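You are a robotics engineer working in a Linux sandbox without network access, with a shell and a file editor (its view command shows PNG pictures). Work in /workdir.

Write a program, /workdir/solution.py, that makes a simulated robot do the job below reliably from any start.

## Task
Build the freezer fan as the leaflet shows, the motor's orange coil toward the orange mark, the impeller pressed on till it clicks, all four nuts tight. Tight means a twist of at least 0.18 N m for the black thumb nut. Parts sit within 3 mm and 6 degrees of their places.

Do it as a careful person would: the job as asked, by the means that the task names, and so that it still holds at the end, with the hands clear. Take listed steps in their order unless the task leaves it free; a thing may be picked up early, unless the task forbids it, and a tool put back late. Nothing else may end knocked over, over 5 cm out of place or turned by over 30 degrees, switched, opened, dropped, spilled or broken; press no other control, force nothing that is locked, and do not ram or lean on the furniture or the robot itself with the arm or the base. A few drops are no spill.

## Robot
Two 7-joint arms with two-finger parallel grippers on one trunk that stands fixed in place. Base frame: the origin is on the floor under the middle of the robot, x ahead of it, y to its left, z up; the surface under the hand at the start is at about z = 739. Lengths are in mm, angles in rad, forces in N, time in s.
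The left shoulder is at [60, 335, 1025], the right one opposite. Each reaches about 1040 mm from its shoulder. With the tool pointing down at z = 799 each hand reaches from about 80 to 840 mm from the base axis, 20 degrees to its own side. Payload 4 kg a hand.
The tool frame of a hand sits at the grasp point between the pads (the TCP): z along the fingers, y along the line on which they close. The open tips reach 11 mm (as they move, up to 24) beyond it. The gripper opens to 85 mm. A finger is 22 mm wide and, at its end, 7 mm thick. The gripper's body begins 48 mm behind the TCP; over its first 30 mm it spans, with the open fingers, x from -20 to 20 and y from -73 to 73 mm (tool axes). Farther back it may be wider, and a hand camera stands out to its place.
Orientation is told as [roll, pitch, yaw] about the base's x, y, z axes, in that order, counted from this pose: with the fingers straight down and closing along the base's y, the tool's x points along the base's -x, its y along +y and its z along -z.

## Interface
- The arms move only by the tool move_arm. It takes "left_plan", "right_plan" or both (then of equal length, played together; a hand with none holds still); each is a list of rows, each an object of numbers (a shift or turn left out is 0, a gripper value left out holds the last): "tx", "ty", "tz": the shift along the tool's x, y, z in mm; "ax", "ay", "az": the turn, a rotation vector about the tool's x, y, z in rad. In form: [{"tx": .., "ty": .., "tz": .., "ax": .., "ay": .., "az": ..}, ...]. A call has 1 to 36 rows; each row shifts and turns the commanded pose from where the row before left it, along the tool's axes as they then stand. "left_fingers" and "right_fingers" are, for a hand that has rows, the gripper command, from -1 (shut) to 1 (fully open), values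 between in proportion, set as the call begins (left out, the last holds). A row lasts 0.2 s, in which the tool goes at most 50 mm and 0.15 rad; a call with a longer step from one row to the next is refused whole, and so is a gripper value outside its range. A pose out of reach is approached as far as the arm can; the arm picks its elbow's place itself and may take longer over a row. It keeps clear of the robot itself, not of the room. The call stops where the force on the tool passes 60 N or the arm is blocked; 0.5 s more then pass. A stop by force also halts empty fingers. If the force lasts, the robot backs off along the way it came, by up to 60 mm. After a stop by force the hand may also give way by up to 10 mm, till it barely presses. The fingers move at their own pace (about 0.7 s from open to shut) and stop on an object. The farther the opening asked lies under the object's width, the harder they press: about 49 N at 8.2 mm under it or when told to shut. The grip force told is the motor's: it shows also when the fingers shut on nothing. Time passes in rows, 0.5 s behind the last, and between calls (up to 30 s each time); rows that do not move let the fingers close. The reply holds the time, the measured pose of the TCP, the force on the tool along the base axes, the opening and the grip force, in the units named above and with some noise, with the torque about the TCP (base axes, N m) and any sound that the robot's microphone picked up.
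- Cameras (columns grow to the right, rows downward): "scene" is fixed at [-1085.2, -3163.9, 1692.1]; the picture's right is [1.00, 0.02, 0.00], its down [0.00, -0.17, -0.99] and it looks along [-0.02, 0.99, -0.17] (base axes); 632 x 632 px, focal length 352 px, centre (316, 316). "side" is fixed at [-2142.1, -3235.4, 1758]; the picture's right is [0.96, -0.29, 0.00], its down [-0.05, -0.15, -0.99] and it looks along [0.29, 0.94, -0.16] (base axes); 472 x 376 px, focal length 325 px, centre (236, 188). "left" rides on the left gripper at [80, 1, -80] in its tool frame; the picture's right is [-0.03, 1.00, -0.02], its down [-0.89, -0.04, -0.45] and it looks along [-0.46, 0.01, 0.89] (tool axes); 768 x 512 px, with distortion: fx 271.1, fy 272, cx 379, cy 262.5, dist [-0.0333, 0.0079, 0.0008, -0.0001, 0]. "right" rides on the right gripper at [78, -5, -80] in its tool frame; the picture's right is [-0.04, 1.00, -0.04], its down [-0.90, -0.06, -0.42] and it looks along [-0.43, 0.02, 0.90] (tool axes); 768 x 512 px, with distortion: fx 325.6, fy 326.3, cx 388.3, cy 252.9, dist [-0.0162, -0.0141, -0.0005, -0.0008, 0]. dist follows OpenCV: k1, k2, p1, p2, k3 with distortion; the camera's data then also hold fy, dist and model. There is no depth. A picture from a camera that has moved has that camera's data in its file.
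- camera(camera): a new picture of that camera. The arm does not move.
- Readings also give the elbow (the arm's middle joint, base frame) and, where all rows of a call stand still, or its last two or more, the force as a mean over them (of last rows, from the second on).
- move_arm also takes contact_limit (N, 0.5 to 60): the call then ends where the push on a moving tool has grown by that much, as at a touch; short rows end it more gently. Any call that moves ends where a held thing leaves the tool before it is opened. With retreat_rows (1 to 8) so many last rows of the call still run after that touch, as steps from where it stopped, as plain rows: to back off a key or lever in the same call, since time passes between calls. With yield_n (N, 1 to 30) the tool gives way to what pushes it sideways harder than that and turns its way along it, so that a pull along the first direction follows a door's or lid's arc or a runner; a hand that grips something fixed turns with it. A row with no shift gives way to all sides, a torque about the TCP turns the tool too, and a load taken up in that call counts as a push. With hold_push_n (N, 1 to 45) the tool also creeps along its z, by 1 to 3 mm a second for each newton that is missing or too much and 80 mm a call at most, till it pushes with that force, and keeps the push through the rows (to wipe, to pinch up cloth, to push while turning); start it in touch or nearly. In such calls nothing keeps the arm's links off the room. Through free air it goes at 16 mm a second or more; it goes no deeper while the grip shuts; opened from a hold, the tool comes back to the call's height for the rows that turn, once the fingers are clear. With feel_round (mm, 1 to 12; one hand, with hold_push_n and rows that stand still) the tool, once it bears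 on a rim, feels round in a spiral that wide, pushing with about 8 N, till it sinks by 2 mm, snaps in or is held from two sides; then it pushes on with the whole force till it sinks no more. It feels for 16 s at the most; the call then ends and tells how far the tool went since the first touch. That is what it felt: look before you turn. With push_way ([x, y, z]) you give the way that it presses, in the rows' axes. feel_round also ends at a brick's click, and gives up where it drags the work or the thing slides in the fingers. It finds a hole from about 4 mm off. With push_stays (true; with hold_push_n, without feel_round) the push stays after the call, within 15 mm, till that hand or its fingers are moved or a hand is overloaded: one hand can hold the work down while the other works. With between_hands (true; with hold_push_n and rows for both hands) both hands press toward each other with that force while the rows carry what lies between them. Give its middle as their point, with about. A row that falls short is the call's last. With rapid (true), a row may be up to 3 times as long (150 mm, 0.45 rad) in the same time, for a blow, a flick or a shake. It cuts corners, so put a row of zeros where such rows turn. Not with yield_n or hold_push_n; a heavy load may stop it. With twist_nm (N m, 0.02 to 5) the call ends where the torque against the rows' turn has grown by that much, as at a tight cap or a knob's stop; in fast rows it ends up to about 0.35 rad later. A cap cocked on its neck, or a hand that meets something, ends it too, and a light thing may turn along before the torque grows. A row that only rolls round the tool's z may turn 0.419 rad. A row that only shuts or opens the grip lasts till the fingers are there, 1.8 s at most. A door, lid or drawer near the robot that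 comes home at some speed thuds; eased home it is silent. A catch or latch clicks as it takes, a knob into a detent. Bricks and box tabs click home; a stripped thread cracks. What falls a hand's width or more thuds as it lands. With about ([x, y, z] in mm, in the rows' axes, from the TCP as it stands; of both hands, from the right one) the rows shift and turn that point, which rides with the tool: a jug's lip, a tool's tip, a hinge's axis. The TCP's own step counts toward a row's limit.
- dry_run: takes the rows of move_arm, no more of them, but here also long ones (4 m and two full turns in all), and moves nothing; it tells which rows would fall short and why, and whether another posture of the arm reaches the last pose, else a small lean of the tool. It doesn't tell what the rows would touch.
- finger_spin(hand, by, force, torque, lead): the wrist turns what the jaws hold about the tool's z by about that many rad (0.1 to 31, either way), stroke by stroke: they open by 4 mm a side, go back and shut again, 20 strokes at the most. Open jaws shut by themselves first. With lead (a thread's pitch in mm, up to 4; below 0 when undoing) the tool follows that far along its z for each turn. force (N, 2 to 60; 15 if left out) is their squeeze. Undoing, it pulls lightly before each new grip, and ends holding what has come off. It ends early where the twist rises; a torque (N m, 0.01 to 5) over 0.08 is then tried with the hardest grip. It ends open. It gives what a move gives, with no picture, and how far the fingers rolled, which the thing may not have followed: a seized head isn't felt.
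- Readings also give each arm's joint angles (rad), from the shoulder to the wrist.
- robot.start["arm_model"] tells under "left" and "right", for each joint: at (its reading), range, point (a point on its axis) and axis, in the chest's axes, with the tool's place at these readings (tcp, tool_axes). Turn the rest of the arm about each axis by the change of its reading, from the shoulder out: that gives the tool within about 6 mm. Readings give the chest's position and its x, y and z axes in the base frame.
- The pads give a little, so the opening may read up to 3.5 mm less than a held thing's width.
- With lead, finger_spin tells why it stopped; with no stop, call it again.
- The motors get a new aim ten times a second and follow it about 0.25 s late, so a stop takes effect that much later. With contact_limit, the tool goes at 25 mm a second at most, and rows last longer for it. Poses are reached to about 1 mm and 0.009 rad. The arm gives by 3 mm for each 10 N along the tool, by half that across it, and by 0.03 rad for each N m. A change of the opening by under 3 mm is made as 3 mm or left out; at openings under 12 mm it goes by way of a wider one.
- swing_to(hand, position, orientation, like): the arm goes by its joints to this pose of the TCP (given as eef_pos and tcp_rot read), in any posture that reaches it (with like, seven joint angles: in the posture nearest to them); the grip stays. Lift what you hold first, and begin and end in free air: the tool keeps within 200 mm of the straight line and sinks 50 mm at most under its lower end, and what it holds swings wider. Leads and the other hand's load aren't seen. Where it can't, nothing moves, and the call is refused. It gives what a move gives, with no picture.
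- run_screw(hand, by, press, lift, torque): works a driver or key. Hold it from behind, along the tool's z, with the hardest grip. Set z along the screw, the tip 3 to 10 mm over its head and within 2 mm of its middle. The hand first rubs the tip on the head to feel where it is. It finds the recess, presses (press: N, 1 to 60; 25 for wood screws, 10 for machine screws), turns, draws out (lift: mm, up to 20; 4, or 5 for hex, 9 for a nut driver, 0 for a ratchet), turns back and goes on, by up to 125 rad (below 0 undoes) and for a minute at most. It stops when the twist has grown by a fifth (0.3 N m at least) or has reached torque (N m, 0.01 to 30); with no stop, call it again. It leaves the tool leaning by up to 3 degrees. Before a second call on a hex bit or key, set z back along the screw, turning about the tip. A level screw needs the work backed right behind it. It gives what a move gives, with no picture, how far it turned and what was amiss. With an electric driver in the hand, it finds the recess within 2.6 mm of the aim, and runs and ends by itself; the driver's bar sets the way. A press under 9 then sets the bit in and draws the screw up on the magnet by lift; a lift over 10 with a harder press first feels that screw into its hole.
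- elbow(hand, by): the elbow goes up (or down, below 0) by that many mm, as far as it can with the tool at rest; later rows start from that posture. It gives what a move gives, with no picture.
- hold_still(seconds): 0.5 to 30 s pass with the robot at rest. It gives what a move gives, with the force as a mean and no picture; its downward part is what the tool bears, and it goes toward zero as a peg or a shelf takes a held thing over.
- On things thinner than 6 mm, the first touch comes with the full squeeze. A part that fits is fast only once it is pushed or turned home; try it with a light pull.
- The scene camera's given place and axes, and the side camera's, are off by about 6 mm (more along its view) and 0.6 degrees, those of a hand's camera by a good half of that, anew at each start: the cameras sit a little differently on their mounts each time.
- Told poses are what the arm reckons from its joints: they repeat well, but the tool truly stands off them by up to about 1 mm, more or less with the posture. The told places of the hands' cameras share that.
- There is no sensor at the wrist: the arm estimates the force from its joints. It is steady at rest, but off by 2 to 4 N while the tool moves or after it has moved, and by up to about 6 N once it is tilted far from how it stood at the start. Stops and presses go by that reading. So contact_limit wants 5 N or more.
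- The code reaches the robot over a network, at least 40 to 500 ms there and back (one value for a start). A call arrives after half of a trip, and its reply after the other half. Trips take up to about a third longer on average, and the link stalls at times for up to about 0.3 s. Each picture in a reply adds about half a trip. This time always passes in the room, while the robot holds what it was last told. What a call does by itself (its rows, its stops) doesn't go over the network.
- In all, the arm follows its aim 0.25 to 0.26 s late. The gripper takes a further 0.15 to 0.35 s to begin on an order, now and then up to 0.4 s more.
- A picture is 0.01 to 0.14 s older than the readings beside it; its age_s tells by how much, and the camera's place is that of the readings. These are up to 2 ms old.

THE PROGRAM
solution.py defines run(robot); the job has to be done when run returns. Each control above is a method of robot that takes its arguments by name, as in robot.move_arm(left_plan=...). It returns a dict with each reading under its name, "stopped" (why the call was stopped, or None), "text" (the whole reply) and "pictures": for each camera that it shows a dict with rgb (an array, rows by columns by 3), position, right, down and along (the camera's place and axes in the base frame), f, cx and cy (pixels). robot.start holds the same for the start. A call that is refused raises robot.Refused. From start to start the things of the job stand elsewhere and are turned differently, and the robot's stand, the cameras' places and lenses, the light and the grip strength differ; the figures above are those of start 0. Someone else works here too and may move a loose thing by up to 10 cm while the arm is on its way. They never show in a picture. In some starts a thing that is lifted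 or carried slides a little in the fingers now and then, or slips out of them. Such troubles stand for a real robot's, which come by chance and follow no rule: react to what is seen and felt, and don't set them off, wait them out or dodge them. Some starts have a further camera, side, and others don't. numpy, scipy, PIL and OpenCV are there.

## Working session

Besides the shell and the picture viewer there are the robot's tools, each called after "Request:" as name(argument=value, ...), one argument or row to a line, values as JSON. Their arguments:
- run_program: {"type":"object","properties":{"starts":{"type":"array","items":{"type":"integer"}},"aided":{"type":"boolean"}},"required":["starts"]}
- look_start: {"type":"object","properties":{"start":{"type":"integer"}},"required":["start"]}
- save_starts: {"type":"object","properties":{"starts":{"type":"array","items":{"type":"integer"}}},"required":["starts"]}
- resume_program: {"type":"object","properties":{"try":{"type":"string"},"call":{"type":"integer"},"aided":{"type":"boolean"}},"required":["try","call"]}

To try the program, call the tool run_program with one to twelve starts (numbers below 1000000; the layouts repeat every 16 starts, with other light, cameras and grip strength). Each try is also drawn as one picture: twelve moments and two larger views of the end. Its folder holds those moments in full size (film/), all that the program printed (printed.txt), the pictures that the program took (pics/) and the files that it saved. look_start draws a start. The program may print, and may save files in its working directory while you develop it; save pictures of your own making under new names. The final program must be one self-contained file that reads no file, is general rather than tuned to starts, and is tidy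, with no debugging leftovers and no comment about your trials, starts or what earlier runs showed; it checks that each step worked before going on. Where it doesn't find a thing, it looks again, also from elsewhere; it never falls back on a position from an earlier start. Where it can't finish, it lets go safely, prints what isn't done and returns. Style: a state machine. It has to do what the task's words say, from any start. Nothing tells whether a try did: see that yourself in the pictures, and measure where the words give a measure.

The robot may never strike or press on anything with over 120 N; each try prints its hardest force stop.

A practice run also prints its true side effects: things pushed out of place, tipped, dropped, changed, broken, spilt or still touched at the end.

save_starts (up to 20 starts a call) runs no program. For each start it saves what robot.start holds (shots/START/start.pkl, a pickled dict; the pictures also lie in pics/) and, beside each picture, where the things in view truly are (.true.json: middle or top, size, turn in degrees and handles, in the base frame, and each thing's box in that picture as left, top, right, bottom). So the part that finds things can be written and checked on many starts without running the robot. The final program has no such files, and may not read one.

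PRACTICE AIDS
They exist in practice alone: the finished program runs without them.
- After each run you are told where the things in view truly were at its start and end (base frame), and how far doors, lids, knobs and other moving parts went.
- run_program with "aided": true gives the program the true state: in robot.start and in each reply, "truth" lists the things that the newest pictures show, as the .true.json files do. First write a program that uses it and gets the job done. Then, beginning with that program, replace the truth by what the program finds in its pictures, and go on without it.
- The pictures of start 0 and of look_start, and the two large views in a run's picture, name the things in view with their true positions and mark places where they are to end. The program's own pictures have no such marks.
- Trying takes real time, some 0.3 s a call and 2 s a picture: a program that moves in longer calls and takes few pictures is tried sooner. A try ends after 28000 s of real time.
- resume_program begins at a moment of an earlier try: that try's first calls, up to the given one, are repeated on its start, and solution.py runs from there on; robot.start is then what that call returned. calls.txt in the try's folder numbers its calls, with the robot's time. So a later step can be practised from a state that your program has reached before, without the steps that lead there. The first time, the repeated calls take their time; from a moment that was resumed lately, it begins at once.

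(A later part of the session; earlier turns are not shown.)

```bash
cd /workdir && cat src/i_grasp.py src/e4_find.py src/e2_fit.py
```

```text
# ------------------------------------------------------------------------------------------ grasps

INSETS = {8.0: 0.0, 4.5: 0.15, 3.0: 0.6, 1.7: 1.5}  # how far a pinch lies in from the pads' tips, and its cost
SHIFTS = {0.0: 0.0, 4.0: 0.25, -4.0: 0.25, 7.5: 0.8, -7.5: 0.8}  # how far it lies off the pads' middle
STEEPEST_LEAN = 1.12
CARRY_COST = 3.0

Holds = namedtuple("Holds", "tools widths costs")


@cache
def holds_of(model):
    """All ways to hold a part: the tool's poses in the part's frame, the widths there and the costs."""
    found = []
    for (middle, axis, width, reluctance), side in itertools.product(model.pinches, (1, -1)):
        hand = np.vstack([hand_cloud(round(width + gap)) for gap in (3, SLACK)])
        ahead = X if abs(axis[2]) > 0.9 else -Z
        for angle, inset in itertools.product(np.arange(ROUND) * TAU / ROUND, INSETS):
            fingers = turn(axis * angle) @ ahead
            pinch = pose_of(middle, np.c_[np.cross(side * axis, fingers), side * axis, fingers])
            tools = [pinch @ pose_of((shift, 0, inset - tip_reach(width))) for shift in SHIFTS]
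            near = hand[model.distance(apply(tools[0], hand)) < 8]
            found += [(tool, width, reluctance + INSETS[inset] + cost) for tool, cost in zip(tools, SHIFTS.values())
                      if (model.distance(apply(tool, near)) > 0).all()]
    return Holds(*map(np.array, zip(*found)))


@cache
def gripping_cloud(width):
    """The room that the hand takes while it closes on a thing; the corners of the finger tips come first."""
    tips = np.c_[corners_of(11, width / 2 + 4), np.full(4, tip_reach(width))]
    closed = hand_cloud(width)
    return np.vstack([tips, closed[closed[:, 2] > 10], hand_cloud(width + SLACK)])


class Site:
    """A pose of a part, and for each arm and hold the ways to have the hand there."""

    def __init__(self, part, terrain, arms, lift=90.0, lean_cost=1.0, turns=None):
        self.part, self.terrain, self.holds, self.checked = part, terrain, holds_of(part.model), set()
        self.bases = part.pose @ (part.model.turns if turns is None else turns)
        upward = np.einsum("ti,hij->htj", self.bases[:, 2, :3], self.holds.tools[:, :3, :3])
        hold, base = np.nonzero((upward[..., 2] < -np.cos(STEEPEST_LEAN)) & (np.abs(upward[..., 1]) < 0.22))
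        tools = self.bases[base] @ self.holds.tools[hold]
        cost = lean_cost * lean_of(tools) + 4 * np.abs(tools[:, 2, 1])
        for width in np.unique(self.holds.widths):
            alike = self.holds.widths[hold] == width
            cost[alike] += np.where(terrain.depth(tools[alike], gripping_cloud(round(width))[:4], 0) > -1, np.inf, 0)
        hold, base, tools, cost = (values[np.isfinite(cost)] for values in (hold, base, tools, cost))
        self.costs = {}
        for arm in arms:
            posture = arm.posture(tools)
            strain = 0.03 * posture.twist ** 2 + np.abs(posture.stretch - 520) / 1000 + 2 * np.maximum(0.6 - posture.bend, 0)
            self.costs[arm] = np.full(upward.shape[:2], np.inf, np.float32)
            self.costs[arm][hold, base] = np.where(arm.reaches(tools, lift), cost + strain, np.inf)
        self.least = {arm: costs.min(1) for arm, costs in self.costs.items()}

    def check(self, hold):
        """Adds to a hold's costs what the whole hand meets in the terrain; this is slow, so it waits till needed."""
        if hold not in self.checked:
            self.checked.add(hold)
            open_ways = np.isfinite([costs[hold] for costs in self.costs.values()]).any(0)
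            tools, cloud = self.bases[open_ways] @ self.holds.tools[hold], gripping_cloud(round(self.holds.widths[hold]))
            extra = sum(np.where(self.terrain.depth(tools, cloud, margin) > -1, cost, 0)
                        for margin, cost in ((1.5, np.inf), (4.5, 0.8), (12, 0.25)))
            for arm, costs in self.costs.items():
                costs[hold, open_ways] += extra
                self.least[arm][hold] = costs[hold].min()

    def base(self, arm, hold):
        """The one of the part's like poses in which the arm has that hold most easily."""
        return self.bases[self.costs[arm][hold].argmin()]


@dataclass
class Carry:
    """One move of a part in one grip; `load` is the part in the tool's frame."""
    arm: Arm
    load: Part
    width: float
    origin: np.ndarray
    target: np.ndarray
    cost: float
    to_seat: bool = False

    def tool_at(self, pose, above=0.0):
        return raised(pose @ inverse(self.load.pose), above)

    @property
    def held(self):
        return self.load.moved(self.arm.pose)

    @property
    def way_left(self):
        return self.held.middle[2] - Part(self.load.model, self.target).middle[2]


def best_carry(source, target, bias):
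    """The cheapest carry between two sites, or None; `bias` gives further costs of each arm's holds."""
    holds, arms = source.holds, list(bias)
    while True:
        totals = np.array([holds.costs + bias[arm] + source.least[arm] + target.least[arm] for arm in arms])
        side, hold = np.unravel_index(totals.argmin(), totals.shape)
        if np.isinf(totals.min()):
            return None
        if hold in source.checked and hold in target.checked:
            arm, load = arms[side], Part(source.part.model, inverse(holds.tools[hold]))
            return Carry(arm, load, holds.widths[hold], source.base(arm, hold), target.base(arm, hold), totals.min())
        source.check(hold)
        target.check(hold)


def first_carry(source, stopovers, seats, bias):
    """The first carry of the cheapest chain from the source to a seat, or None."""
    sites, carries = [source, *stopovers, *seats], {}
    first_seat = len(sites) - len(seats)
    costs = np.full((len(sites), len(sites)), np.inf)
    for a, b in itertools.product(range(first_seat), range(1, len(sites))):
        costs[a, b] = CARRY_COST + min((source.holds.costs + sites[a].least[arm] + sites[b].least[arm]).min() for arm in bias)
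    while True:
        totals, before = dijkstra(costs, indices=0, return_predecessors=True)
        chain = [first_seat + int(totals[first_seat:].argmin())]
        if np.isinf(totals[chain[0]]):
            return None
        while chain[0]:
            chain.insert(0, int(before[chain[0]]))
        unchecked = [leg for leg in itertools.pairwise(chain) if leg not in carries]
        if not unchecked:
            return replace(carries[0, chain[1]], to_seat=len(chain) == 2)
        for a, b in unchecked:
            carries[a, b] = best_carry(sites[a], sites[b], bias)
            costs[a, b] = CARRY_COST + carries[a, b].cost if carries[a, b] else np.inf


# ----------------------------------------------------------------------------------- finding parts

CONTRASTS = {"white": 0.2, "black": 0.22, "green": 0.12, "orange": 0.4, "grey": 0.15, "wiry": 0.12}
SEEN = 0.42  # the support from which a part counts as being there


def best_views(views, point, count=6):
    """The views that show a point largest and most from above."""
    showing = [view for view in views if view.shows(point)]
    return sorted(showing, key=lambda view: norm(view.eye - point) ** 3 / (view.eye - point)[2] ** 2)[:count]


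def topside(part):
    """Points under the coloured surface that is seen from above."""
    probes = apply(part.pose, part.model.probes)
    cover = part.crossed(part.middle + (0.01, 0.01, 2000), probes, part.model.painted)
    return probes[cover < np.percentile(cover, 3) + 2]


def background(values, known, reach):
    """The median around each cell; unknown cells count as high and low in turn, which leaves it unbiased."""
    levels = np.where(known, np.clip(128 + 60 * (values - (usual := np.median(values[known]))), 0, 255),
                      255 * (np.indices(values.shape).sum(0) % 2))
    return usual + (cv2.medianBlur(np.uint8(levels), 2 * reach + 1) - 127.5) / 60


def hunches(model, rest, views, floor, region):
    """Spots of the floor where something of the model's size and colour stands out, the clearest first."""
    face = topside(Part(model, model.lying(rest, 0.0, np.zeros(3))))
    size = norm(face[:, :2]).max() / MAP.cell
    total, weights = np.zeros((2, *MAP.shape), np.float32)
    for view in views:
        tint, weight = laid_flat(view, view.tint(model.colour), floor + face[:, 2].mean())
        total += weight * np.clip(tint - background(tint, weight > 0, int(2 * size) + 5), 0, 0.7)
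        weights += weight
    reach = int(size) + 4
    ring_of = np.rint(norm(np.indices((2 * reach + 1,) * 2).T - reach)).astype(int)
    rings = np.rint(norm(face[:, :2]) / MAP.cell).astype(int)
    kernel = blur(np.bincount(rings, minlength=2 * reach)[ring_of] / np.bincount(ring_of.ravel())[ring_of] / len(rings), 1.0)
    match = cv2.filter2D(region * total / (weights + 0.15), -1, kernel - 0.7 * kernel.mean())
    peaks = (match > 0.03) & (match >= cv2.dilate(match, disc(2 + size / 4)))
    return MAP.points(floor)[peaks][np.argsort(-match[peaks])]


def best_match(parts, shifts, views):
    """Of a part in several turns about the vertical, each shifted in several ways, the one whose edges match best."""
    above = parts[0].middle + (0.01, 0.01, 2000)
    open_rows = np.flatnonzero(parts[0].crossed(above, parts[0].outline(above, 1.2)[0]) < 12)
    chosen = np.random.default_rng(0).permutation(open_rows)[:140]
    score, shifts = np.zeros((len(parts), len(shifts))), np.float32(shifts)
    for view in views:
        points, along = (np.concatenate([rows[chosen] for rows in both]) for both in zip(*(part.outline(view.eye) for part in parts)))
        pixels, gains = view.project(points), view.gains(points)
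        u, v = unit(np.einsum("nij,nj->ni", gains, along)).T
        wanted = np.float32(np.c_[v * v - u * u, -2 * u * v] * view.shows(points)[:, None])
        grain = sample(view.grain, np.float32(pixels[:, None]) + shifts @ np.float32(gains.transpose(0, 2, 1)))
        score += (grain[..., 0] * wanted[:, :1] + grain[..., 1] * wanted[:, 1:]).reshape(len(parts), len(chosen), -1).sum(1)
    best, shift = np.unravel_index(np.argmax(score), score.shape)
    return Part(parts[0].model, pose_of(shifts[shift]) @ parts[best].pose)


def lay_near(model, rest, spot, views, floor):
    """The part on one of its faces near a spot, on one of the floor's levels there."""
    step, count = 2 + model.radius / 80, int(3 + model.radius / 14)
    across = np.arange(-count, count + 1) * step
    under = floor[MAP.index(spot + polar(0.6 * model.radius, np.arange(8) * TAU / 8))] - spot[2]
    parts = [Part(model, model.lying(rest, yaw, spot)) for yaw in np.arange(0, model.sector(rest), 1.8 * step / model.radius)]
    return best_match(parts, list(itertools.product(across, across, np.unique(np.round([0, *under])))), views)


def refit(part, views, others=(), leeway=LOOSE):
    """The best of several fits that start around the part's pose, and its support."""
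    shifts = [np.zeros(3), *polar(3.5, np.arange(6) * TAU / 6), *polar(7, (np.arange(6) + 0.5) * TAU / 6)]
    fits = [fit(Part(part.model, pose_of(shift) @ part.pose), views, leeway, others) for shift in shifts]
    best = fit(max(fits, key=lambda each: support(each, views, others)), views, leeway, others, widest=1.5)
    return best, support(best, views, others)


def levelled(part, views, others):
    """The part set level, unless the pictures clearly show that it is tilted."""
    about = pose_of(part.middle)
    axis = part.pose[:3, 2] * np.sign(part.pose[2, 2])
    level = fit(part.moved(about @ pose_of(rotation=turn(swing(axis, Z))) @ inverse(about)), views, LEVEL, others, widest=1.5)
    return level if part.upright and support(level, views, others) > support(part, views, others) - 0.04 else part


def in_hand(load, view, others):
    """The load, in the tool's frame, as the picture shows it between the pads: it may have slid or swung there."""
    pinch = view.tool @ pose_of(Z * (tip_reach(view.opening) - 5))

    def tried(x, z, swung, leeway):
        start = pinch @ nudge((x, 0, z, 0, swung, 0)) @ inverse(pinch) @ view.tool @ load.pose
        part = fit(Part(load.model, start), [view], leeway, others, pinch)
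        sideways = norm((part.cloud - apply(view.tool, load.cloud))[:, :2]).mean()
        return support(part, [view], others) - 0.015 * min(sideways, 5), part

    slips = itertools.product((-4, 0, 4), (-4, 0, 4, 8), (-0.15, 0, 0.15))
    score, kept = tried(0, 0, 0, HELD)
    rival, slipped = max((tried(*slip, SLIPPED) for slip in slips), key=lambda pair: pair[0])
    apart = norm(view.project(kept.outline(view.eye)[0]) - view.project(slipped.outline(view.eye)[0]))
    clearly = rival > score + 0.08 and apart[slipped.visible(view, others)].mean() > 2
    stirred = rival > score - 0.04 and norm(kept.middle - apply(view.tool, load.middle)) > 1.7
    return (slipped if clearly or stirred else kept).moved(inverse(view.tool))


def contrast(part, views, others=()):
    """By how much the part has more of its colour than what lies around it, in units of the least that is usual."""
    probes, gaps = topside(part), []
    for view in views:
        hidden = part.crossed(view.eye, probes, part.model.plain) + sum(other.crossed(view.eye, probes) for other in others)
        inside = probes[view.shows(probes) & (hidden < 3)]
        around = part.middle + polar(part.model.radius + 5, np.arange(24) * TAU / 24) @ view.pose[:3, :3].T
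        if len(inside) > 3 and (shown := view.shows(around)).sum() > 5:
            tint = view.tint(part.model.colour)
            gaps.append(sample(tint, view.project(inside)[None]).mean() - np.median(sample(tint, view.project(around[shown])[None])))
    return float(np.median(gaps)) / CONTRASTS[part.model.colour] if gaps else 0.0


def likelihood(part, views, others):
    """The part's support, less a little if it does not stand the usual way up."""
    return support(part, views, others) - (0.0 if part.upright else part.model.doubt)


def overlap(part, other):
    """Whether two parts would be in each other's way."""
    if norm(part.middle - other.middle) > part.model.radius + other.model.radius:
        return False
    return (other.model.distance(apply(inverse(other.pose), part.cloud[::5])) < 0.1).mean() > 0.12 or \
        (part.model.distance(apply(inverse(part.pose), other.cloud[::5])) < -2.5).sum() > 3


def caught(part, views, others, level):
    """A part that left the fingers at its pose, where it has come to rest under there, perhaps askew; or None."""
    chance, across, found = np.random.default_rng(0), np.arange(-15, 16, 3.0), [(0.0, None)]
    shifts = list(itertools.product(across, across, (-3, 0, 3)))
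    for drop in np.linspace(0, part.foot - level, 40):
        guess = part.moved(pose_of(-Z * drop))
        for size in chance.choice((0.05, 0.2, 0.35)) * np.array([1, 0.4, 0.2]):
            about = pose_of(guess.middle)
            tipped = [guess.moved(about @ pose_of(rotation=turn(by)) @ inverse(about)) for by in chance.normal(0, size, (30, 3))]
            guess = best_match([guess, *tipped], shifts, views)
        guess = fit(fit(guess, views, LOOSE, others), views, LOOSE, others)
        if not any(overlap(guess, other) for other in others):
            found.append((support(guess, views, others), guess))
    score, best = max(found, key=lambda pair: pair[0])
    return best if score > SEEN else None


def sightings(model, rests, views, floor, region, others, count=1):
    """Up to so many parts of a kind that the pictures show in a region, the surest first."""
    found = []
    for rest in rests:
        for spot in hunches(model, rest, views, floor, region)[:3 + 2 * count]:
            if near := best_views(views, spot):
                part = fit(lay_near(model, rest, spot, near, floor), near, RESTING, others)
                found.append((likelihood(part, near, others) * min(1.0, contrast(part, near, others)), part))
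    kept = []
    for score, part in sorted(found, key=lambda pair: -pair[0]):
        if score > 0.33 and len(kept) < count and not any(overlap(part, other) for other in [*others, *kept]):
            kept.append(part)
    return kept


# ------------------------------------------------------------------------------- fitting by edges

# Leeways: by how much a pose may be off, as shifts along and turns about three axes.
LOOSE = (6, 6, 6, 0.1, 0.1, 0.15)
RESTING = (6, 6, 1.5, 0.05, 0.05, 0.15)
LEVEL = (3, 3, 1.5, 0.002, 0.002, 0.1)
SLID = (3, 3, 0.3, 0.002, 0.002, 0.03)
GROUNDED = (3, 3, 0.01, 0.001, 0.001, 0.03)
HELD = (0.6, 1, 0.4, 0.005, 0.015, 0.02)
SLIPPED = (1.5, 1, 5, 0.02, 0.2, 0.05)


def edge_terms(part, view, others, span):
    """The part's visible edge points, the pixels by which each moves per mm, and the picture's edges near each."""
    seen = part.visible(view, others)
    if seen.sum() < 8:
        return None
    points, along = (rows[seen] for rows in part.outline(view.eye))
    pixels, gains = view.project(points), view.gains(points)
    normals = unit(np.einsum("nij,nj->ni", gains, along))[:, ::-1] * (1, -1)
    offsets, clear = view.edges_across(pixels, normals, span)
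    best = np.argsort(-clear, axis=1)[:, :5]
    return (points, np.einsum("ni,nij->nj", normals, gains),
            np.take_along_axis(offsets, best, 1), np.take_along_axis(clear, best, 1))


def levers(points, gains, axes):
    """Pixels per shift along and per turn about the given axes."""
    local = gains @ axes[:3, :3]
    return np.hstack([local, np.cross(apply(inverse(axes), points), local)])


def nudge(numbers):
    return pose_of(numbers[:3], turn(numbers[3:6]))


def agree(effects, offsets, clear, leeway, gone, spreads):
    """The change of some numbers that lays edge points on edges, each point choosing softly among those near it."""
    step, stiffness = np.zeros(len(leeway)), 1 / np.square(leeway)
    for spread in spreads:
        weights = clear * np.exp(-0.5 * ((offsets - (effects @ step)[:, None]) / spread) ** 2)
        total = weights.sum(1)
        aim, trust = (weights * offsets).sum(1) / (total + 1e-9), 0.3 * total / (total + 0.15)
        step = np.linalg.solve((effects.T * trust) @ effects + np.diag(stiffness), (effects.T * trust) @ aim - stiffness * gone)
    return step


def narrowing(widest):
    return np.geomspace(widest, 0.8, 18).reshape(3, 6)


def support(part, views, others=()):
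    """The share of the part's visible edges that the pictures bear out."""
    terms = [term for view in views if (term := edge_terms(part, view, others, 5))]
    hits = [np.minimum(2.5 * clear, 1) * np.exp(-0.5 * offsets ** 2) for _, _, offsets, clear in terms]
    return float(np.concatenate(hits).max(1).mean()) if hits else 0.0


def fit(part, views, leeway, others=(), axes=None, widest=3.0):
    """The part, moved onto its edges in the pictures; leeway is the likely shift and turn along the axes."""
    axes, gone = pose_of(part.middle) if axes is None else axes, np.zeros(6)
    for spreads in narrowing(widest):
        terms = [term for view in views if (term := edge_terms(part, view, others, round(2 * spreads[0]) + 3))]
        if not terms:
            break
        points, gains, offsets, clear = map(np.concatenate, zip(*terms))
        step = agree(levers(points, gains, axes), offsets, clear, leeway, gone, spreads)
        part, gone = Part(part.model, axes @ nudge(step) @ inverse(axes) @ part.pose), gone + step
    return part


def fit_with_scale(part, views):
    """The part, moved and sized till it lies on its edges in the pictures."""
    gone = np.zeros(7)
    for spreads in narrowing(3.0):
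        terms = [term for view in views if (term := edge_terms(part, view, (), 9))]
        points, gains, offsets, clear = map(np.concatenate, zip(*terms))
        effects = np.c_[levers(points, gains, part.pose), dot(points - part.pose[:3, 3], gains)]
        step = agree(effects, offsets, clear, (*LOOSE, 0.03), gone, spreads)
        part, gone = Part(part.model.sized(part.model.scale * (1 + step[6])), part.pose @ nudge(step)), gone + step
    return part
```

```bash
cd /workdir && cat dev/wrap.py dev/build.sh dev/rbuild.sh dev/resume.py dev/ed.py dev/t_elbow.py; ls dev; ls runs 2>/dev/null | tail -20
```

```text
# ---- development wrapper
import time as _t, pickle as _pk, traceback as _tb, resource as _rs, sys as _sys
np.set_printoptions(precision=2,suppress=True,linewidth=220)
_LOG=open('log.txt','w'); _T0=_t.time(); _print=print
class _D: n=0; pics=0; truth={}; views=[]; job=None; last=[]
def log(*a): _print(f'[{_D.n} p{_D.pics}]',*a,file=_LOG,flush=True)
def print(*a): _print(*a); log('>>>',*a)
def _ps(p): return f'{p[:3,3].round(1)} y{np.degrees(yaw_of(p)):.1f} t{np.degrees(tilt_of(p)):.1f}'
def _tr(part):
    ts=[t for t in _D.last if t['name'].endswith(part.model.name.replace('fan','plate')) and 'centre' in t]
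    if not ts: return ''
    c=apply(part.pose,(part.model.cloud.min(0)+part.model.cloud.max(0))/2); t=min(ts,key=lambda t:norm(t['centre']-c))
    return f"TRUTH d={(c-t['centre']).round(1)} y{t.get('yaw')} t{t.get('tilt')}"
_call=Link.call
def _logged(self,control,**a):
    t=_t.time(); _D.n+=1; r=_call(self,control,**a)
    if control=='camera':
        _D.pics+=1; _D.last=r.get('truth',[])
        for x in _D.last:
            if 'centre' in x: _D.truth[(x['name'],tuple(np.round(np.array(x['centre'])/3)))]=x
    else:
        h=a.get('hand') or ('left' if 'left_plan' in a else 'right')
        ex=[l for l in r['text'].split('\n') if not l.startswith(('time_s','left_','right_','chest')) and 'allow a turn' not in l]
        log(f"   {r['time_s']} {h[0]} {control[:6]}",{k.replace(h+'_',''):(len(v) if k.endswith('plan') else np.round(v,2).tolist()) for k,v in a.items() if k!='hand'},r[h+'_eef_pos'],r[h+'_tcp_rot'],'F',r[h+'_ft_force'],'Mz',r[h+'_moment'][2],'w',r[h+'_width'],r[h+'_grasp_force'],' | '.join(ex).replace("the force on the tool changed by as much as was asked; the commanded pose now lies on the row's line, as far along as the tool got",'TOUCH'),f'({_t.time()-t:.1f}s)')
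    return r
Link.call=_logged
def _after(owner,name,fn):
    f=getattr(owner,name) if owner else globals()[name]
    def g(*a,**k):
        t=_t.process_time(); r=f(*a,**k)
        try: m=fn(r,*a,**k)
        except Exception: m=_tb.format_exc()
        if m: log(f' {name}:',m,f'({_t.process_time()-t:.1f}s)')
        return r
    g.__name__=name
    if owner: setattr(owner,name,g)
    else: globals()[name]=g
def _looked(v,arm):
    v.n=_D.pics; _D.views.append(dict(n=_D.pics,call=_D.n,hand=arm.name,told=v.told,tool=v.tool,opening=v.opening,error=arm.mount.error,truth=_D.last,elbow=arm.read('elbow'),q=arm.read('joint angles'),scene=_brief(_D.job)))
def _brief(j):
    S=j.scene; c=j.carry
    return S and dict(plate=S.plate.pose,scale=S.plate.model.scale,fitted={STEPS.index(k):v.pose for k,v in S.fitted.items()},loose=[(p.model.name,p.pose) for p in S.loose],load=c and (c.load.model.name,c.load.pose),clicked=j.clicked,slides=j.slides,rounds=list(j.rounds.values()))
_after(Arm,'look',_looked)
_after(Scene,'track',lambda r,S,v,h=():f'{r} {_ps(S.plate.pose)} s={support(Part(S.fan,S.plate.pose),v,[*S.loose,*h]):.2f} {_tr(S.plate)}')
_after(Scene,'identify',lambda r,S,p,v:f'{p.model.name} '+(f'{_ps(r.pose)} moved {norm(r.middle-p.middle):.1f} s={support(r,v,S.others(p)):.2f} {_tr(r)}' if r else f'NONE {_ps(p.pose)} {_tr(p)}'))
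def _seated(r,S,st,v):
    p=r or refit(S.seat(st),v,S.others(st),RESTING)[0]
    return f'{st.kind} {bool(r)} off {_ps(inverse(S.seat(st).pose)@p.pose)} s={support(p,v,S.others(st)):.2f} {_tr(p)}'
_after(Scene,'seated',_seated)
def _stock(r,S,v,reg):
    _D.last=list(_D.truth.values())
    return ''.join(f'\n      {p.model.name} {_ps(p.pose)} {_tr(p)}' for p in S.loose) or 'none'
_after(Scene,'take_stock',_stock)
_after(None,'in_hand',lambda r,l,v,o:f'shift {r.middle-l.middle} turn {np.degrees(rotvec_of(r.pose@inverse(l.pose)))} s={support(r.moved(v.tool),[v],o):.2f} {_tr(r.moved(v.tool))}')
def _carry(c,*a): return c and f'{c.arm.name} cost {c.cost:.2f} seat {c.to_seat} w{c.width:.1f} load {c.load.middle} lean {np.degrees([lean_of(c.tool_at(c.origin)),lean_of(c.tool_at(c.target))])} to {_ps(c.target)}' or 'NONE'
_after(None,'plan_carry',_carry); _after(None,'plan_slide',_carry)
_after(None,'plan_tightening',lambda r,*a:'NONE' if not r else f'spinner {r[0].name} hold {r[2][:3,3]} lean {np.degrees(lean_of(r[2])):.0f}')
_after(Worker,'map_bench',lambda b,j,v:f'level {b.level:.1f} front {b.front} boards {b.boards.sum()*9} leaflet {b.leaflet.pose[:3,3]} {b.leaflet.half} room {j.arms[0].room}')
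_after(Scene,'measure_nut',lambda r,S,st,v:f'gap {r:.2f} s={support(S.placed(st),v,S.others(st)):.2f} {_tr(S.placed(st))}')
_after(Worker,'line_up',lambda r,j:f'off {j.carry.held.middle-Part(j.carry.load.model,j.carry.target).middle}')
_STATES=[]
_after(Worker,'measure_plate',lambda r,j,*_:f'{_ps(r.pose)} scale {r.model.scale:.4f} '+' '.join(f'{a.name} {a.mount.error[:3,3]} {a.mount.rise:.2f}' for a in j.arms)+_tr(r))
_after(None,'pad_sights',lambda r,v:'NO PADS' if not len(r[0]) else '')
_after(None,'caught',lambda r,p,v,o,l:r and f'{_ps(r.pose)} s={support(r,v,o):.2f} {_tr(r)}' or 'NONE')
def _dump(j):
    b=j.scene and {k:(vars(v) if k=='leaflet' else v) for k,v in vars(j.scene.bench).items() if k!='leaflet_cloud'}
    _pk.dump(dict(bench=b,views=_D.views,truth=list(_D.truth.values()),states=_STATES,rises=[a.mount.rise for a in j.arms],arms=[{k:(v.error if k=='mount' else v) for k,v in vars(a).items() if k!='link'} for a in j.arms]),open('state.pkl','wb'))
def _state(name):
    f=getattr(Job,name)
    def g(j):
        _D.job=j; log(f'== {name}  sim {j.link.readings.get("time_s")} real {_t.time()-_T0:.0f} cpu {_t.process_time():.0f} mem {_rs.getrusage(0).ru_maxrss//1000}')
        if name=='choose': _STATES.append((_D.n,_brief(j)))
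        if name in('choose','report','recover'): _dump(j)
        if name=='choose' and STOP(j) or _t.time()-_T0>LIMIT and name in('choose','recover') and not getattr(j,'quit',0): j.quit=1; return j.retire if j.scene else None
        try: return f(j)
        except Exception as e:
            if not isinstance(e,Setback): print(_tb.format_exc()); _dump(j); return None
            raise
    g.__name__=name; setattr(Job,name,g)
for _n in [n for n,f in vars(Job).items() if callable(f) and n not in('__init__','run','done','failed','next_nut')]: _state(_n)
#!/bin/bash
# usage: build.sh 'stop condition on j' limit_seconds
cd /workdir; (cat src/*.py dev/wrap.py; echo "STOP=lambda j: ${1:-False}"; echo "LIMIT=${2:-9000}") > solution.py; python -m py_compile solution.py && python -c "exec(open('/workdir/solution.py').read())" && rm -f log.txt && echo built
#!/bin/bash
# usage: rbuild.sh "[('RUN',CALL),...]" 'stop condition' limit [experiment.py]
cd /workdir; (cat src/*.py dev/wrap.py dev/resume.py $4; echo "POINTS=$1"; echo "STOP=lambda j: ${2:-False}"; echo "LIMIT=${3:-9000}") > solution.py; python -c "exec(open('/workdir/solution.py').read())" && rm -f log.txt && echo built
def run(robot):
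    def when(rc): return next(float(l.split()[1]) for l in open(f'/workdir/runs/{rc[0]}/calls.txt') if l.split()[0]==str(rc[1]))
    RUN,CALL=min(POINTS,key=lambda rc:abs(when(rc)-robot.start['time_s']))
    D=_pk.load(open(f'/workdir/runs/{RUN}/state.pkl','rb'))
    j=Job.__new__(Job); j.link=Link(robot); j.arms=[]
    for a in D['arms']:
        arm=Arm.__new__(Arm); vars(arm).update(a); arm.mount=Mount(a['mount']); arm.link=j.link; arm.aim=arm.pose; arm.strained=0; j.arms.append(arm)
    bench=Bench.__new__(Bench); vars(bench).update(D['bench']); bench.leaflet=Solid(**bench.leaflet); vars(bench).setdefault('board',9.0)
    b=dict(D['states'])[CALL]; _D.n=CALL
    S=j.scene=Scene(bench,Part(plate_model().sized(b['scale']),b['plate']))
    S.loose=[Part(S.models[k],p) for k,p in b['loose']]
    for k,p in b['fitted'].items(): S.record(STEPS[k],Part(S.models[STEPS[k].kind],b['plate']@p))
    j.chance=np.random.default_rng(0); j.carry=j.part=j.step=None; j.setbacks=j.choices=0; j.clicked=b['clicked']
    j.slides=b.get('slides',1); j.rounds=dict(zip(NUTS[::2]+NUTS[1::2],b.get('rounds',[0]*4)))
    for a,r in zip(j.arms,D.get('rises',(0,0))): a.mount.rise=r
    j.survey=j.choose; _D.job=j
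    if 'experiment' in globals(): experiment(j)
    else: j.run()
import glob
def sub(f,a,b,n=1):
    f=glob.glob(f'/workdir/src/{f}_*.py')[0] if len(f)<3 else f
    s=open(f).read(); assert s.count(a)==n,(f,a,s.count(a)); open(f,'w').write(s.replace(a,b))
def cut(f,a,z,b):
    """replace from a up to (not including) z"""
    f=glob.glob(f'/workdir/src/{f}_*.py')[0] if len(f)<3 else f
    s=open(f).read(); assert s.count(a)==1,(f,a,s.count(a)); i=s.index(a); j=s.index(z,i+1) if z else len(s); open(f,'w').write(s[:i]+b+s[j:])
exec(open('/workdir/dev/replay.py').read())
import sys
def swivel(arm,tool,el):
    out=wrist_of(tool)-arm.shoulder; l=unit(np.cross(Z,out)); u=np.cross(unit(out),l); e=el-arm.shoulder
    return np.arctan2(e@l,e@u)
def door(R):
    ts=[t for t in R.truth if 'cupboard first' in t['name']]
    if not ts: return None
    t=ts[0]; p=np.array(t['pivot']); c=np.array(t['centre']); a=np.arctan2(*(c-p)[1::-1])-np.arctan2(27,-185)  # door yaw
    return p,a
if __name__=='__main__':
  for d in sorted(glob.glob('/workdir/runs/'+sys.argv[1])):
    R=Run(d); arm=R.arms[0]; D=door(R)
    if not D: continue
    p,a=D; n=turn(Z*a)@Y; f=turn(Z*a)@X
    V=[v for v in R.D['views'] if v['hand']=='left']
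    sw=np.array([swivel(arm,v['tool'],v['elbow']) for v in V]); pr=np.array([swivel(arm,v['tool'],arm.posture(v['tool']).elbow) for v in V])
    def gap(q): 
        u,w=(q-p)@f,(p-q)@n
        return np.hypot(max(u,0),max(w,0))
    g=np.array([gap(v['elbow']) for v in V]); gw=np.array([gap(wrist_of(v['tool'])) for v in V]); k=g.argmin()
    print(d[-12:],p[:2],f'yaw {np.degrees(a):.0f} room',np.round(arm.room),f'sw {sw.min():.2f}..{sw.max():.2f} err {np.percentile(sw-pr,[0,10,50,90,100])} elbow gap {g.min():.0f} (pic {V[k]["n"]}) wrist gap {gw.min():.0f}')
ba0.py
ba1.py
base0.py
bench_points.pkl
build.sh
cal.pkl
cal0.py
cal1.py
cal2.py
cam0.py
collect.py
data.py
dense0.py
dims.py
dims2.py
ed.py
exp1.py
exp2.py
exp3.py
exp4.py
exp5.py
expbase.py
fing0.py
fing1.py
fingers.pkl
fits.pkl
geo0.py
geoviews.pkl
head.py
ins.py
lg.sh
log.py
map.py
mont.py
mounts.pkl
new_017_start160.pkl
new_017_start164.pkl
new_017_start165.pkl
new_017_start167.pkl
new_017_start168.pkl
new_017_start169.pkl
new_017_start170.pkl
new_017_start171.pkl
new_017_start172.pkl
new_017_start174.pkl
new_018_start164.pkl
new_018_start165.pkl
new_018_start168.pkl
new_018_start171.pkl
new_018_start173.pkl
new_018_start177.pkl
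new_018_start178.pkl
new_018_start179.pkl
new_018_start182.pkl
new_018_start191.pkl
nuts.py
ny.py
points.pkl
rbuild.sh
replay.py
resume.py
seg.sh
show.sh
slips.py
t_bench.py
t_caught.py
t_elbow.py
t_find.py
t_hand.py
t_ident.py
t_ident2.py
t_plan.py
t_survey.py
t_tight.py
t_tight2.py
tw.py
wrap.py
zerr.py
018_start171
018_start173
018_start177
018_start178
018_start179
018_start182
018_start191
019_start256
019_start257
019_start259
019_start260
019_start261
019_start262
019_start263
019_start265
019_start266
019_start267
019_start268
019_start270
020_start266
```

```bash
cd /workdir && cat dev/replay.py && cat src/e3_bench.py && cat src/d_parts.py | sed -n 1,225p
```

```text
# rebuilds scene, arms and views of a logged run
exec(open('/workdir/dev/data.py').read())
class FakeLink:
    readings={}
class Run:
    def __init__(s,d):
        s.d=d if '/' in d else glob.glob(f'/workdir/runs/{d}')[0]; s.D=D=pickle.load(open(s.d+'/state.pkl','rb'))
        s.bench=Bench.__new__(Bench); vars(s.bench).update(D['bench'] or {})
        vars(s.bench).setdefault('board',9.0)
        if D['bench']: s.bench.leaflet=Solid(**s.bench.leaflet)
        s.arms=[]
        for a in D['arms']:
            arm=Arm.__new__(Arm); vars(arm).update(a); arm.mount=Mount(a['mount']); arm.link=FakeLink(); arm.aim=arm.home; s.arms.append(arm)
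        for a,r in zip(s.arms,D.get('rises',(0,0))): a.mount.rise=r
        if os.path.exists(f:=f'/workdir/dev/new_{s.d[-12:]}.pkl') and not os.environ.get('OLD'):
            N=pickle.load(open(f,'rb')); s.bench.level=N['level']
            for a,m in zip(s.arms,N['mounts']): a.mount=Mount(*m)
        s.files=[f for f in sorted(glob.glob(s.d+'/pics/*.png')) if not os.path.basename(f).startswith('000')]
        s.truth=D['truth']; s.states=D['states']
    def scene(s,b=None):
        b=b or s.states[0][1]
        S=Scene(s.bench,Part(plate_model().sized(b['scale']),b['plate']))
        if hasattr(s,'models'): S.models=s.models
        s.models=S.models
        S.loose=[Part(S.models[k],p) for k,p in b['loose']]
        for k,p in b['fitted'].items(): S.record(STEPS[k],Part(S.models[STEPS[k].kind],b['plate']@p))
        S.load=b['load'] and Part(S.models[b['load'][0]],b['load'][1])
        return S
    def view(s,n):
        m=s.D['views'][n-1]; own=f'{s.d}/v{n:03d}.png'; f=own if os.path.exists(own) else s.files[n-1]
        c=json.load(open(f"{s.d}/pics/000_{m['hand']}.json")); c['rgb']=np.array(Image.open(f).convert('RGB'))
        v=View(c,s.arms[m['hand']=='right'].mount,m['told'],m['tool'],m['opening']); v.meta=m; v.hand=m['hand']; v.n=n; return v
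    def at(s,n): return s.scene(s.D['views'][n-1]['scene'])
def ps(p): return f'{p[:3,3].round(1)} y{np.degrees(yaw_of(p)):.1f} t{np.degrees(tilt_of(p)):.1f}'
def cs(c): return c and f'{c.arm.name[0]} {c.cost:.1f} {"" if c.to_seat else "VIA "}w{c.width:.0f} lean {np.degrees([lean_of(c.tool_at(c.origin)),lean_of(c.tool_at(c.target))]).round()}' or 'NONE'
# ------------------------------------------------------------------------------------------- bench

MAP = Grid(3.0)
BOARD = 9.0
LEAFLET_HALF, LEAFLET_LEAN = np.array([214.0, 152.0, 0.0]), PI / 6


def laid_flat(view, image, z):
    """A picture as a map of the level z, and the weight that each of its cells deserves."""
    points = MAP.points(z)
    weight = view.shows(points) * ((view.eye[2] - z) / norm(points - view.eye)) ** 6
    return sample(image, view.project(points)), weight.astype(np.float32)


def filled(outline):
    return cv2.fillConvexPoly(np.zeros(MAP.shape, np.uint8), np.rint(outline).astype(np.int32), 1) > 0


def hull(mask):
    return filled(cv2.convexHull(cv2.findNonZero(np.uint8(mask))))


def patches(mask, radius):
    """The pieces of a mask that a disc of that radius fits into."""
    labels, count = ndimage.label(cv2.morphologyEx(np.uint8(mask), cv2.MORPH_OPEN, disc(radius / MAP.cell)))
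    return [labels == label for label in range(1, count + 1)]


def woodiness(views, level):
    """A map of how warm the colour is: 0 on grey things, and about 1 on the wood, also where glare pales it."""
    layers, weights = map(np.array, zip(*(laid_flat(view, -view.tint("grey"), level) for view in views)))
    for _ in range(6):
        warmth = (layers * weights).sum(0) / (weights.sum(0) + 1e-9)
        for layer, weight in zip(layers, weights):
            layer -= np.median((layer - warmth)[weight >= 0.2 * weight.max()])
    grey, wood = np.percentile(warmth[weights.sum(0) > 0.3], (12, 82))
    warmth, usual = np.where(weights.sum(0) > 0, (warmth - grey) / (wood - grey), 0), 0.6
    x, y, _ = np.moveaxis(MAP.points(0) / 1000, -1, 0)
    terms = np.dstack([np.ones(MAP.shape), x, y, x * y])
    for _ in range(4):
        bare = (np.abs(warmth / usual - 1.2) < 0.6) & (weights.sum(0) > 0.3)
        usual = np.clip(terms @ np.linalg.lstsq(terms[bare], warmth[bare], rcond=None)[0], 0.45, 1.2)
    return warmth / usual


def find_leaflet(points, wood, level):
    """The sheet that leans behind the parts: its plane from the features on it, its middle from the wood that it hides."""
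    points = points[(points[:, 2] > level + 20) & (points[:, 0] > 650)] - level * Z
    if len(points) < 3:
        raise Setback("the leaflet was not seen")
    planes = []
    for yaw in np.arange(-0.4, 0.4, 0.01):
        axes = turn(Z * (yaw - PI / 2)) @ turn(X * (PI / 2 - LEAFLET_LEAN))
        along, _, before = (points @ axes).T
        votes = np.exp(-((before - before[:, None]) / 4) ** 2) * np.minimum(points[:, 2], 80)
        best = votes.sum(1).argmax()
        planes.append((votes[best], along, axes, before[best]))
    votes, along, axes, before = max(planes, key=lambda plane: plane[0].sum())
    foot = pose_of(level * Z + axes @ (0, -before * np.tan(LEAFLET_LEAN), before), axes)
    steps = np.arange(-600, 600, 3.0)
    hidden = 0.75 - np.clip(wood[MAP.index(apply(foot, steps[:, None] * X + 25 * Y))], 0.4, 1.1)
    fits = [hidden[np.abs(steps - middle) < LEAFLET_HALF[0]].sum()
            + 30 * votes[np.abs(along - middle) < LEAFLET_HALF[0]].sum() / votes.sum() for middle in steps]
    return Solid(foot @ pose_of((steps[np.argmax(fits)], LEAFLET_HALF[1], 0)), LEAFLET_HALF + (8, 8, 2))


def board_around(middle, grey):
    """The rectangle around a point that takes in the most grey and the least else, as a mask."""
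    steps, options = np.arange(-75, 76), []
    for yaw in np.arange(0, PI / 2, 0.015):
        points = middle + MAP.cell * (polar(steps, yaw)[:, None] + polar(steps, yaw + PI / 2))
        gains, inside = grey[MAP.index(points)] - 0.6, [np.abs(steps) < 30] * 2
        for axis in (0, 1, 0, 1):
            total = np.cumsum(np.moveaxis(gains, axis, 0) @ inside[1 - axis])
            inside[axis] = (steps > steps[total[steps < 0].argmin()]) & (steps <= total[steps >= 0].argmax())
        options.append((gains[np.ix_(*inside)].sum(), points[np.ix_(*inside)]))
    mask = np.zeros(MAP.shape, bool)
    mask[MAP.index(max(options, key=lambda option: option[0])[1])] = True
    return hull(mask)


class Bench:
    """The bench top as maps, with the two boards that the parts lie on and the leaflet behind them."""

    def __init__(self, views, points, level):
        self.level, self.board = level, BOARD
        wood = woodiness(views, level + BOARD / 2)
        self.leaflet = find_leaflet(points, wood, level)
        cells = MAP.points(level)
        beside, _, before = np.moveaxis(apply(inverse(self.leaflet.pose), cells), -1, 0)
        planks = hull(sum(patch for patch in patches(wood > 0.65, 12) if patch[cells[..., 0] > 450].any()))
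        self.top = planks & ((before > 2) | (np.abs(beside) > self.leaflet.half[0]))
        self.front = cells[..., 0][self.top & (np.abs(cells[..., 1] - 400) < 50)].min()
        grey = ndimage.binary_fill_holes(self.top & (wood < 0.45))
        self.boards = np.zeros(MAP.shape, bool)
        for patch in sorted(patches(grey, 90), key=lambda patch: norm(cells[patch].mean(0)[:2]))[:2]:
            self.boards |= board_around(cells[patch].mean(0), grey)

    @property
    def floor(self):
        return np.float32(self.level + self.board * self.boards)

    @cached_property
    def leaflet_cloud(self):
        return self.leaflet.cloud(2.0)


# ------------------------------------------------------------------------------------------- parts

ROUND = 24
STUDS = corners_of(62, 62)
DIAGONALS = PI / 4 + np.arange(4) * PI / 2
PLATE_TOP, STUD_TOP, SHAFT_TOP = 6.9, 114.1, 67.0
MARK = (0, -66)


@dataclass(eq=False)
class Model:
    """A kind of part, with z up from its foot. All parts of a kit share one scale, which is measured."""
    name: str
    colour: str
    painted: list  # the solids that have that colour
    plain: list  # its other solids
    edges: list
    pinches: list  # where it can be gripped: middle, closing axis, width and reluctance
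    fold: int = ROUND  # so many turns about z leave it alike
    two_sided: bool = False
    rests: tuple = ()  # turns onto the other faces that it can lie on
    doubt: float = 0.06  # by so much such a face has to fit better than the usual one
    scale: float = 1.0

    def sized(self, scale):
        by = scale / self.scale
        return replace(self, scale=scale, painted=[solid.sized(by) for solid in self.painted],
                       plain=[solid.sized(by) for solid in self.plain],
                       edges=[rows * (by, by, by, 1, 1, 1, by) for rows in self.edges],
                       pinches=[(np.multiply(at, by), axis, width * by, cost) for at, axis, width, cost in self.pinches])

    @property
    def solids(self):
        return self.painted + self.plain

    def distance(self, points):
        return np.min([solid.distance(points) for solid in self.solids], 0)

    @cached_property
    def rows(self):
        return np.vstack(self.edges)

    @cached_property
    def cloud(self):
        return np.vstack([solid.cloud(2.0) for solid in self.solids])

    @cached_property
    def probes(self):
        """Points a little under the coloured surface."""
        points = np.vstack([solid.grown(-1.8).cloud(3.0) for solid in self.painted])
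        return np.random.default_rng(0).permutation(points)[:300]

    @cached_property
    def turns(self):
        """All the moves that leave it alike."""
        flips = [pose_of(), pose_of(2 * self.middle, turn(X * PI))][:1 + self.two_sided]
        return np.array([flip @ spun(TAU * k / self.fold) for flip in flips for k in range(self.fold)])

    @cached_property
    def radius(self):
        return norm(self.cloud - self.middle).max()

    @cached_property
    def middle(self):
        """The middle of what has the colour."""
        first = self.painted[0].pose[:3, 3]
        return np.array([*first[:2], (self.probes[:, 2].min() + self.probes[:, 2].max()) / 2])

    @property
    def faces(self):
        return np.zeros(3), *self.rests

    def sector(self, rest):
        """The turn about the vertical after which it lies alike on that face."""
        return TAU / self.fold if abs(turn(rest)[2, 2]) > 0.9 else TAU / (1 + self.two_sided)

    def lying(self, rest, yaw, spot):
        """Its pose on one of its faces, with its middle over a spot of the ground."""
        rotation = turn(Z * yaw) @ turn(rest)
        return pose_of(spot - (*(rotation @ self.middle)[:2], (self.cloud @ rotation[2]).min()), rotation)


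def plate_model():
    ribs = [(1.5, 12.6, (33, 0)), (1.5, 12.6, (-33, 0)), (15.6, 1.5, (0, 27.1)), (15.6, 1.5, (0, -27.1))]
    return Model("base plate", "grey", [block(79, 79, 2.5, PLATE_TOP)],
                 [*(tube(3, PLATE_TOP, STUD_TOP, at) for at in STUDS), *(block(x, y, PLATE_TOP, 10, at) for x, y, at in ribs)],
                 [frame(79, 79, PLATE_TOP, step=4), frame(20, 8, PLATE_TOP, MARK),
                  *(rod(2.85, PLATE_TOP, STUD_TOP - 1, at, 4) for at in STUDS),
                  *(circle(2.1, STUD_TOP, at, 8) for at in STUDS)],
                 [((0, 0, 10.2), Y, 57.2, 0.0), ((0, 0, 10.2), X, 69, 0.2),
                  *(((*at, 106), axis, 5.8, 5.0) for at in STUDS for axis in (X, Y))], fold=4)


def cushion_model():
    walls = [((0, side * 22.2, 10), Y, 5, 0.0) for side in (1, -1)] + [((side * 28.2, 0, 10), X, 5, 0.3) for side in (1, -1)]
    return Model("cushion", "green", [block(30.8, 24.8, 0, 4), block(30.8, 24.8, 4, 10, hole=(26, 20))],
                 [block(30.8, 24.8, 10, 14, hole=(28.5, 22.5))],
                 [frame(30.8, 24.8, 0.5), frame(30.8, 24.8, 14), frame(26.2, 20.2, 10), frame(25.7, 19.7, 4.3),
                  *(rod(0, 0, 14, at) for at in corners_of(30.7, 24.7))],
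                 walls + [((x, 0, 5), Y, 49.6, 4.0) for x in (0, 14)],
                 fold=2, rests=(Y * PI, Y * PI / 2), doubt=0.18)


def motor_model():
    coil = line([(-11.6, -31.8, 12.4), (11.6, -31.8, 12.4), (11.6, -31.8, 27.9), (-11.6, -31.8, 27.9)], True, radius=4.1)
    return Model("motor", "orange", [block(15.2, 8.2, 8.8, 31.5, (0, -27.2))],
                 [block(24.9, 18.9, 0, 31.8), tube(11, 31.8, 37), tube(3, 37, SHAFT_TOP)],
                 [frame(24.9, 18.9, 0), frame(24.9, 18.9, 31.8), *(rod(0, 0, 31.8, at) for at in corners_of(24.9, 18.9)),
                  circle(11, 36), rod(3, 40, SHAFT_TOP - 1), circle(1.9, SHAFT_TOP, count=8), coil],
                 [((0, 0, 23), X, 50, 0.0), ((0, -8.5, 20), Y, 55, 3.0)], fold=1, rests=(Y * PI / 2, -Y * PI / 2, -X * PI / 2))


def ring_model():
    return Model("drip ring", "orange", [tube(14.9, 0, 10, bore=4)], [],
                 [circle(14.9, 0.3), circle(14.9, 9.8), circle(3.5, 0.4, count=16), circle(3.5, 9.6, count=16), rod(14.9, 0, 10)],
                 [((0, 0, z), X, 30, 0.0) for z in (5, 6.5)] + [((8, 0, 5), Z, 10, 1.0)], two_sided=True, rests=(Y * PI / 2,))


def impeller_model():
    blade = np.array([(13.2, 4.3, 18.6), (27.3, 13.0, 18.5), (40.6, 21.9, 18.7), (48.5, 19.1, 18.7), (51.4, 8.5, 13.6),
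                      (51.9, -4.0, 7.9), (49.8, -14.9, 2.8), (41.4, -20.1, 2.8), (26.0, -14.4, 2.9), (12.2, -6.4, 2.9)])
    places = [spun(TAU * k / 5) for k in range(5)]
    vanes = [Solid(place @ pose_of((x, 0, 10.4), turn(X * pitch)), np.array([length, width, 0.8]))
             for place in places for x, length, width, pitch in ((20, 7, 12, 0.68), (33, 6, 18, 0.44), (45, 6, 20, 0.39))]
    return Model("impeller", "white", [tube(14, 0, 28.6), *vanes], [],
                 [circle(13.6, 28.2, count=48), rod(14, 20, 27.6), *(line(apply(place, blade)) for place in places)],
                 [((0, 0, z), X, 28, 0.0) for z in (25, 26)], fold=5)


def spacer_model():
    return Model("spacer", "white", [tube(9.8, 0, 50, bore=4.4)], [],
                 [circle(9.85, 0.2, count=24), circle(9.85, 49.8, count=24), circle(3.5, 1.4, count=16),
                  circle(3.5, 48.6, count=16), rod(10, 0, 50)],
                 [((0, 0, z), X, 19.6, 0.0) for z in (25, 36, 44)] + [((3, 0, 25), Z, 50, 1.0)],
                 two_sided=True, rests=(Y * PI / 2,))


def shroud_model():
    bosses = [rows for at in STUDS for rows in (circle(8.9, 0, at, 20), circle(8.9, 36.8, at, 20), rod(8.9, 0, 36.8, at),
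                                                circle(3.75, 35.4, at, 16))]
    return Model("shroud", "black", [tube(59.8, 0, 36.8, bore=55.8), *(tube(8.9, 0, 36.8, at, 4.4) for at in STUDS)],
                 [block(10.5, 2.7, 0, 28.4, polar(69.5, angle), angle) for angle in DIAGONALS],
                 [*(circle(size, z, count=80) for size in (56, 59.8) for z in (0, 36.8)), *bosses],
                 [((57.8, 0, 31), X, 4.8, 0.0)], fold=4)


def guard_model():
    eyes = [rows for at in STUDS for rows in (circle(8.45, 2.9, at, 24), circle(3.55, 2.9, at, 20))]
    return Model("guard", "wiry", [tube(58, 0, 0.1)],
                 [tube(11.6, 0, 16), *(tube(8.8, 0, 2.9, at, 3.7) for at in STUDS),
                  *(tube(size + 0.3, 3.2, 5, bore=size - 0.3) for size in (24, 36, 48, 59.3))],
                 [*(circle(size, 4.5, count=round(size / 2), radius=1.25) for size in (23.9, 36, 48, 59.3)), *eyes,
                  *(line(polar(np.array([15, 77]), angle, 1.2), step=5, radius=1.25) for angle in DIAGONALS),
                  circle(10.6, 15.2), rod(11.3, 2, 14)],
                 [((0, 0, 11.3), polar(1.0, k * PI / 6), 23.4, 0.0) for k in range(3)], fold=4)


def nut_model():
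    return Model("nut", "black", [tube(13.3, 3.5, 14.9, bore=3.2)], [tube(8, 0, 3.5, bore=3.2)],
                 [circle(13.7, 4.2), circle(13.6, 14.8), rod(14.1, 4, 14.9), circle(3.05, 15, count=24),
                  circle(3.05, 0, count=24), circle(8, 0, count=20)],
                 [((0, 0, 9.2), X, 26.4, 0.0), ((0, 0, 7.4), Z, 14.9, 1.0)], rests=(Y * PI / 2, Y * PI))


def pads_model():
    """The edges of the wide open pads that a hand's camera sees, in the tool's frame."""
    ends = [[(11, 49.14, -24), (11, 49.14, 5)], [(11, 44.07, -24), (11, 44.07, 5)], [(-10.68, 42.5, -24), (-10.68, 42.5, 5)],
            [(11, 44.5, -26.8), (11, 48.5, -26.8)], [(11, 43.5, 7.13), (11, 48.5, 7.13)], [(6, 42.5, 10.38), (-6, 42.5, 10.38)]]
    edges = [line(pair * (1, side, 1), step=norm(pair[1] - pair[0]) / 10) for pair in np.array(ends) for side in (1, -1)]
    return Model("pads", "black", [tube(39, -150, -75)], [], edges, [])


@dataclass(eq=False)
class Part:
    model: Model
    pose: np.ndarray

    @property
    def middle(self):
        return apply(self.pose, self.model.middle)

    @property
    def cloud(self):
        return apply(self.pose, self.model.cloud)

    @property
    def foot(self):
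        return self.cloud[:, 2].min()

    @property
    def upright(self):
        return tilt_of(self.pose) < 0.3 or self.model.two_sided and tilt_of(self.pose) > PI - 0.3

    def moved(self, change):
        return Part(self.model, change @ self.pose)

    def crossed(self, eye, points, solids=None):
        """How much of it lies on the way from the eye to each point."""
        back, total = inverse(self.pose), np.zeros(len(points))
        eye, points = apply(back, eye), apply(back, points)
        near = norm(np.cross(unit(points - eye), self.model.middle - eye)) < self.model.radius
        if near.any():
            total[near] = sum(solid.crossed(eye, points[near]) for solid in (self.model.solids if solids is None else solids))
        return total

    def outline(self, eye, outset=1.0):
        """Points of its edges as seen from the eye, and their directions."""
        rows = self.model.rows
        points, along = apply(self.pose, rows[:, :3]), rows[:, 3:6] @ self.pose[:3, :3].T
        return points + outset * rows[:, 6:] * unit(np.cross(along, points - eye)), along

    def visible(self, view, others=()):
        points = self.outline(view.eye, 1.07)[0]
        hidden = sum(part.crossed(view.eye, points) for part in (self, *others))
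        return view.shows(points) & (hidden < 1.2)


def joined(parts):
    """One model of several parts that move as one."""
    solids = [replace(solid, pose=part.pose @ solid.pose) for part in parts for solid in part.model.solids]
    edges = [np.c_[apply(part.pose, rows[:, :3]), rows[:, 3:6] @ part.pose[:3, :3].T, rows[:, 6]]
             for part in parts for rows in part.model.edges]
    return Model("fan", "grey", solids[:1], solids[1:], edges, [])
```

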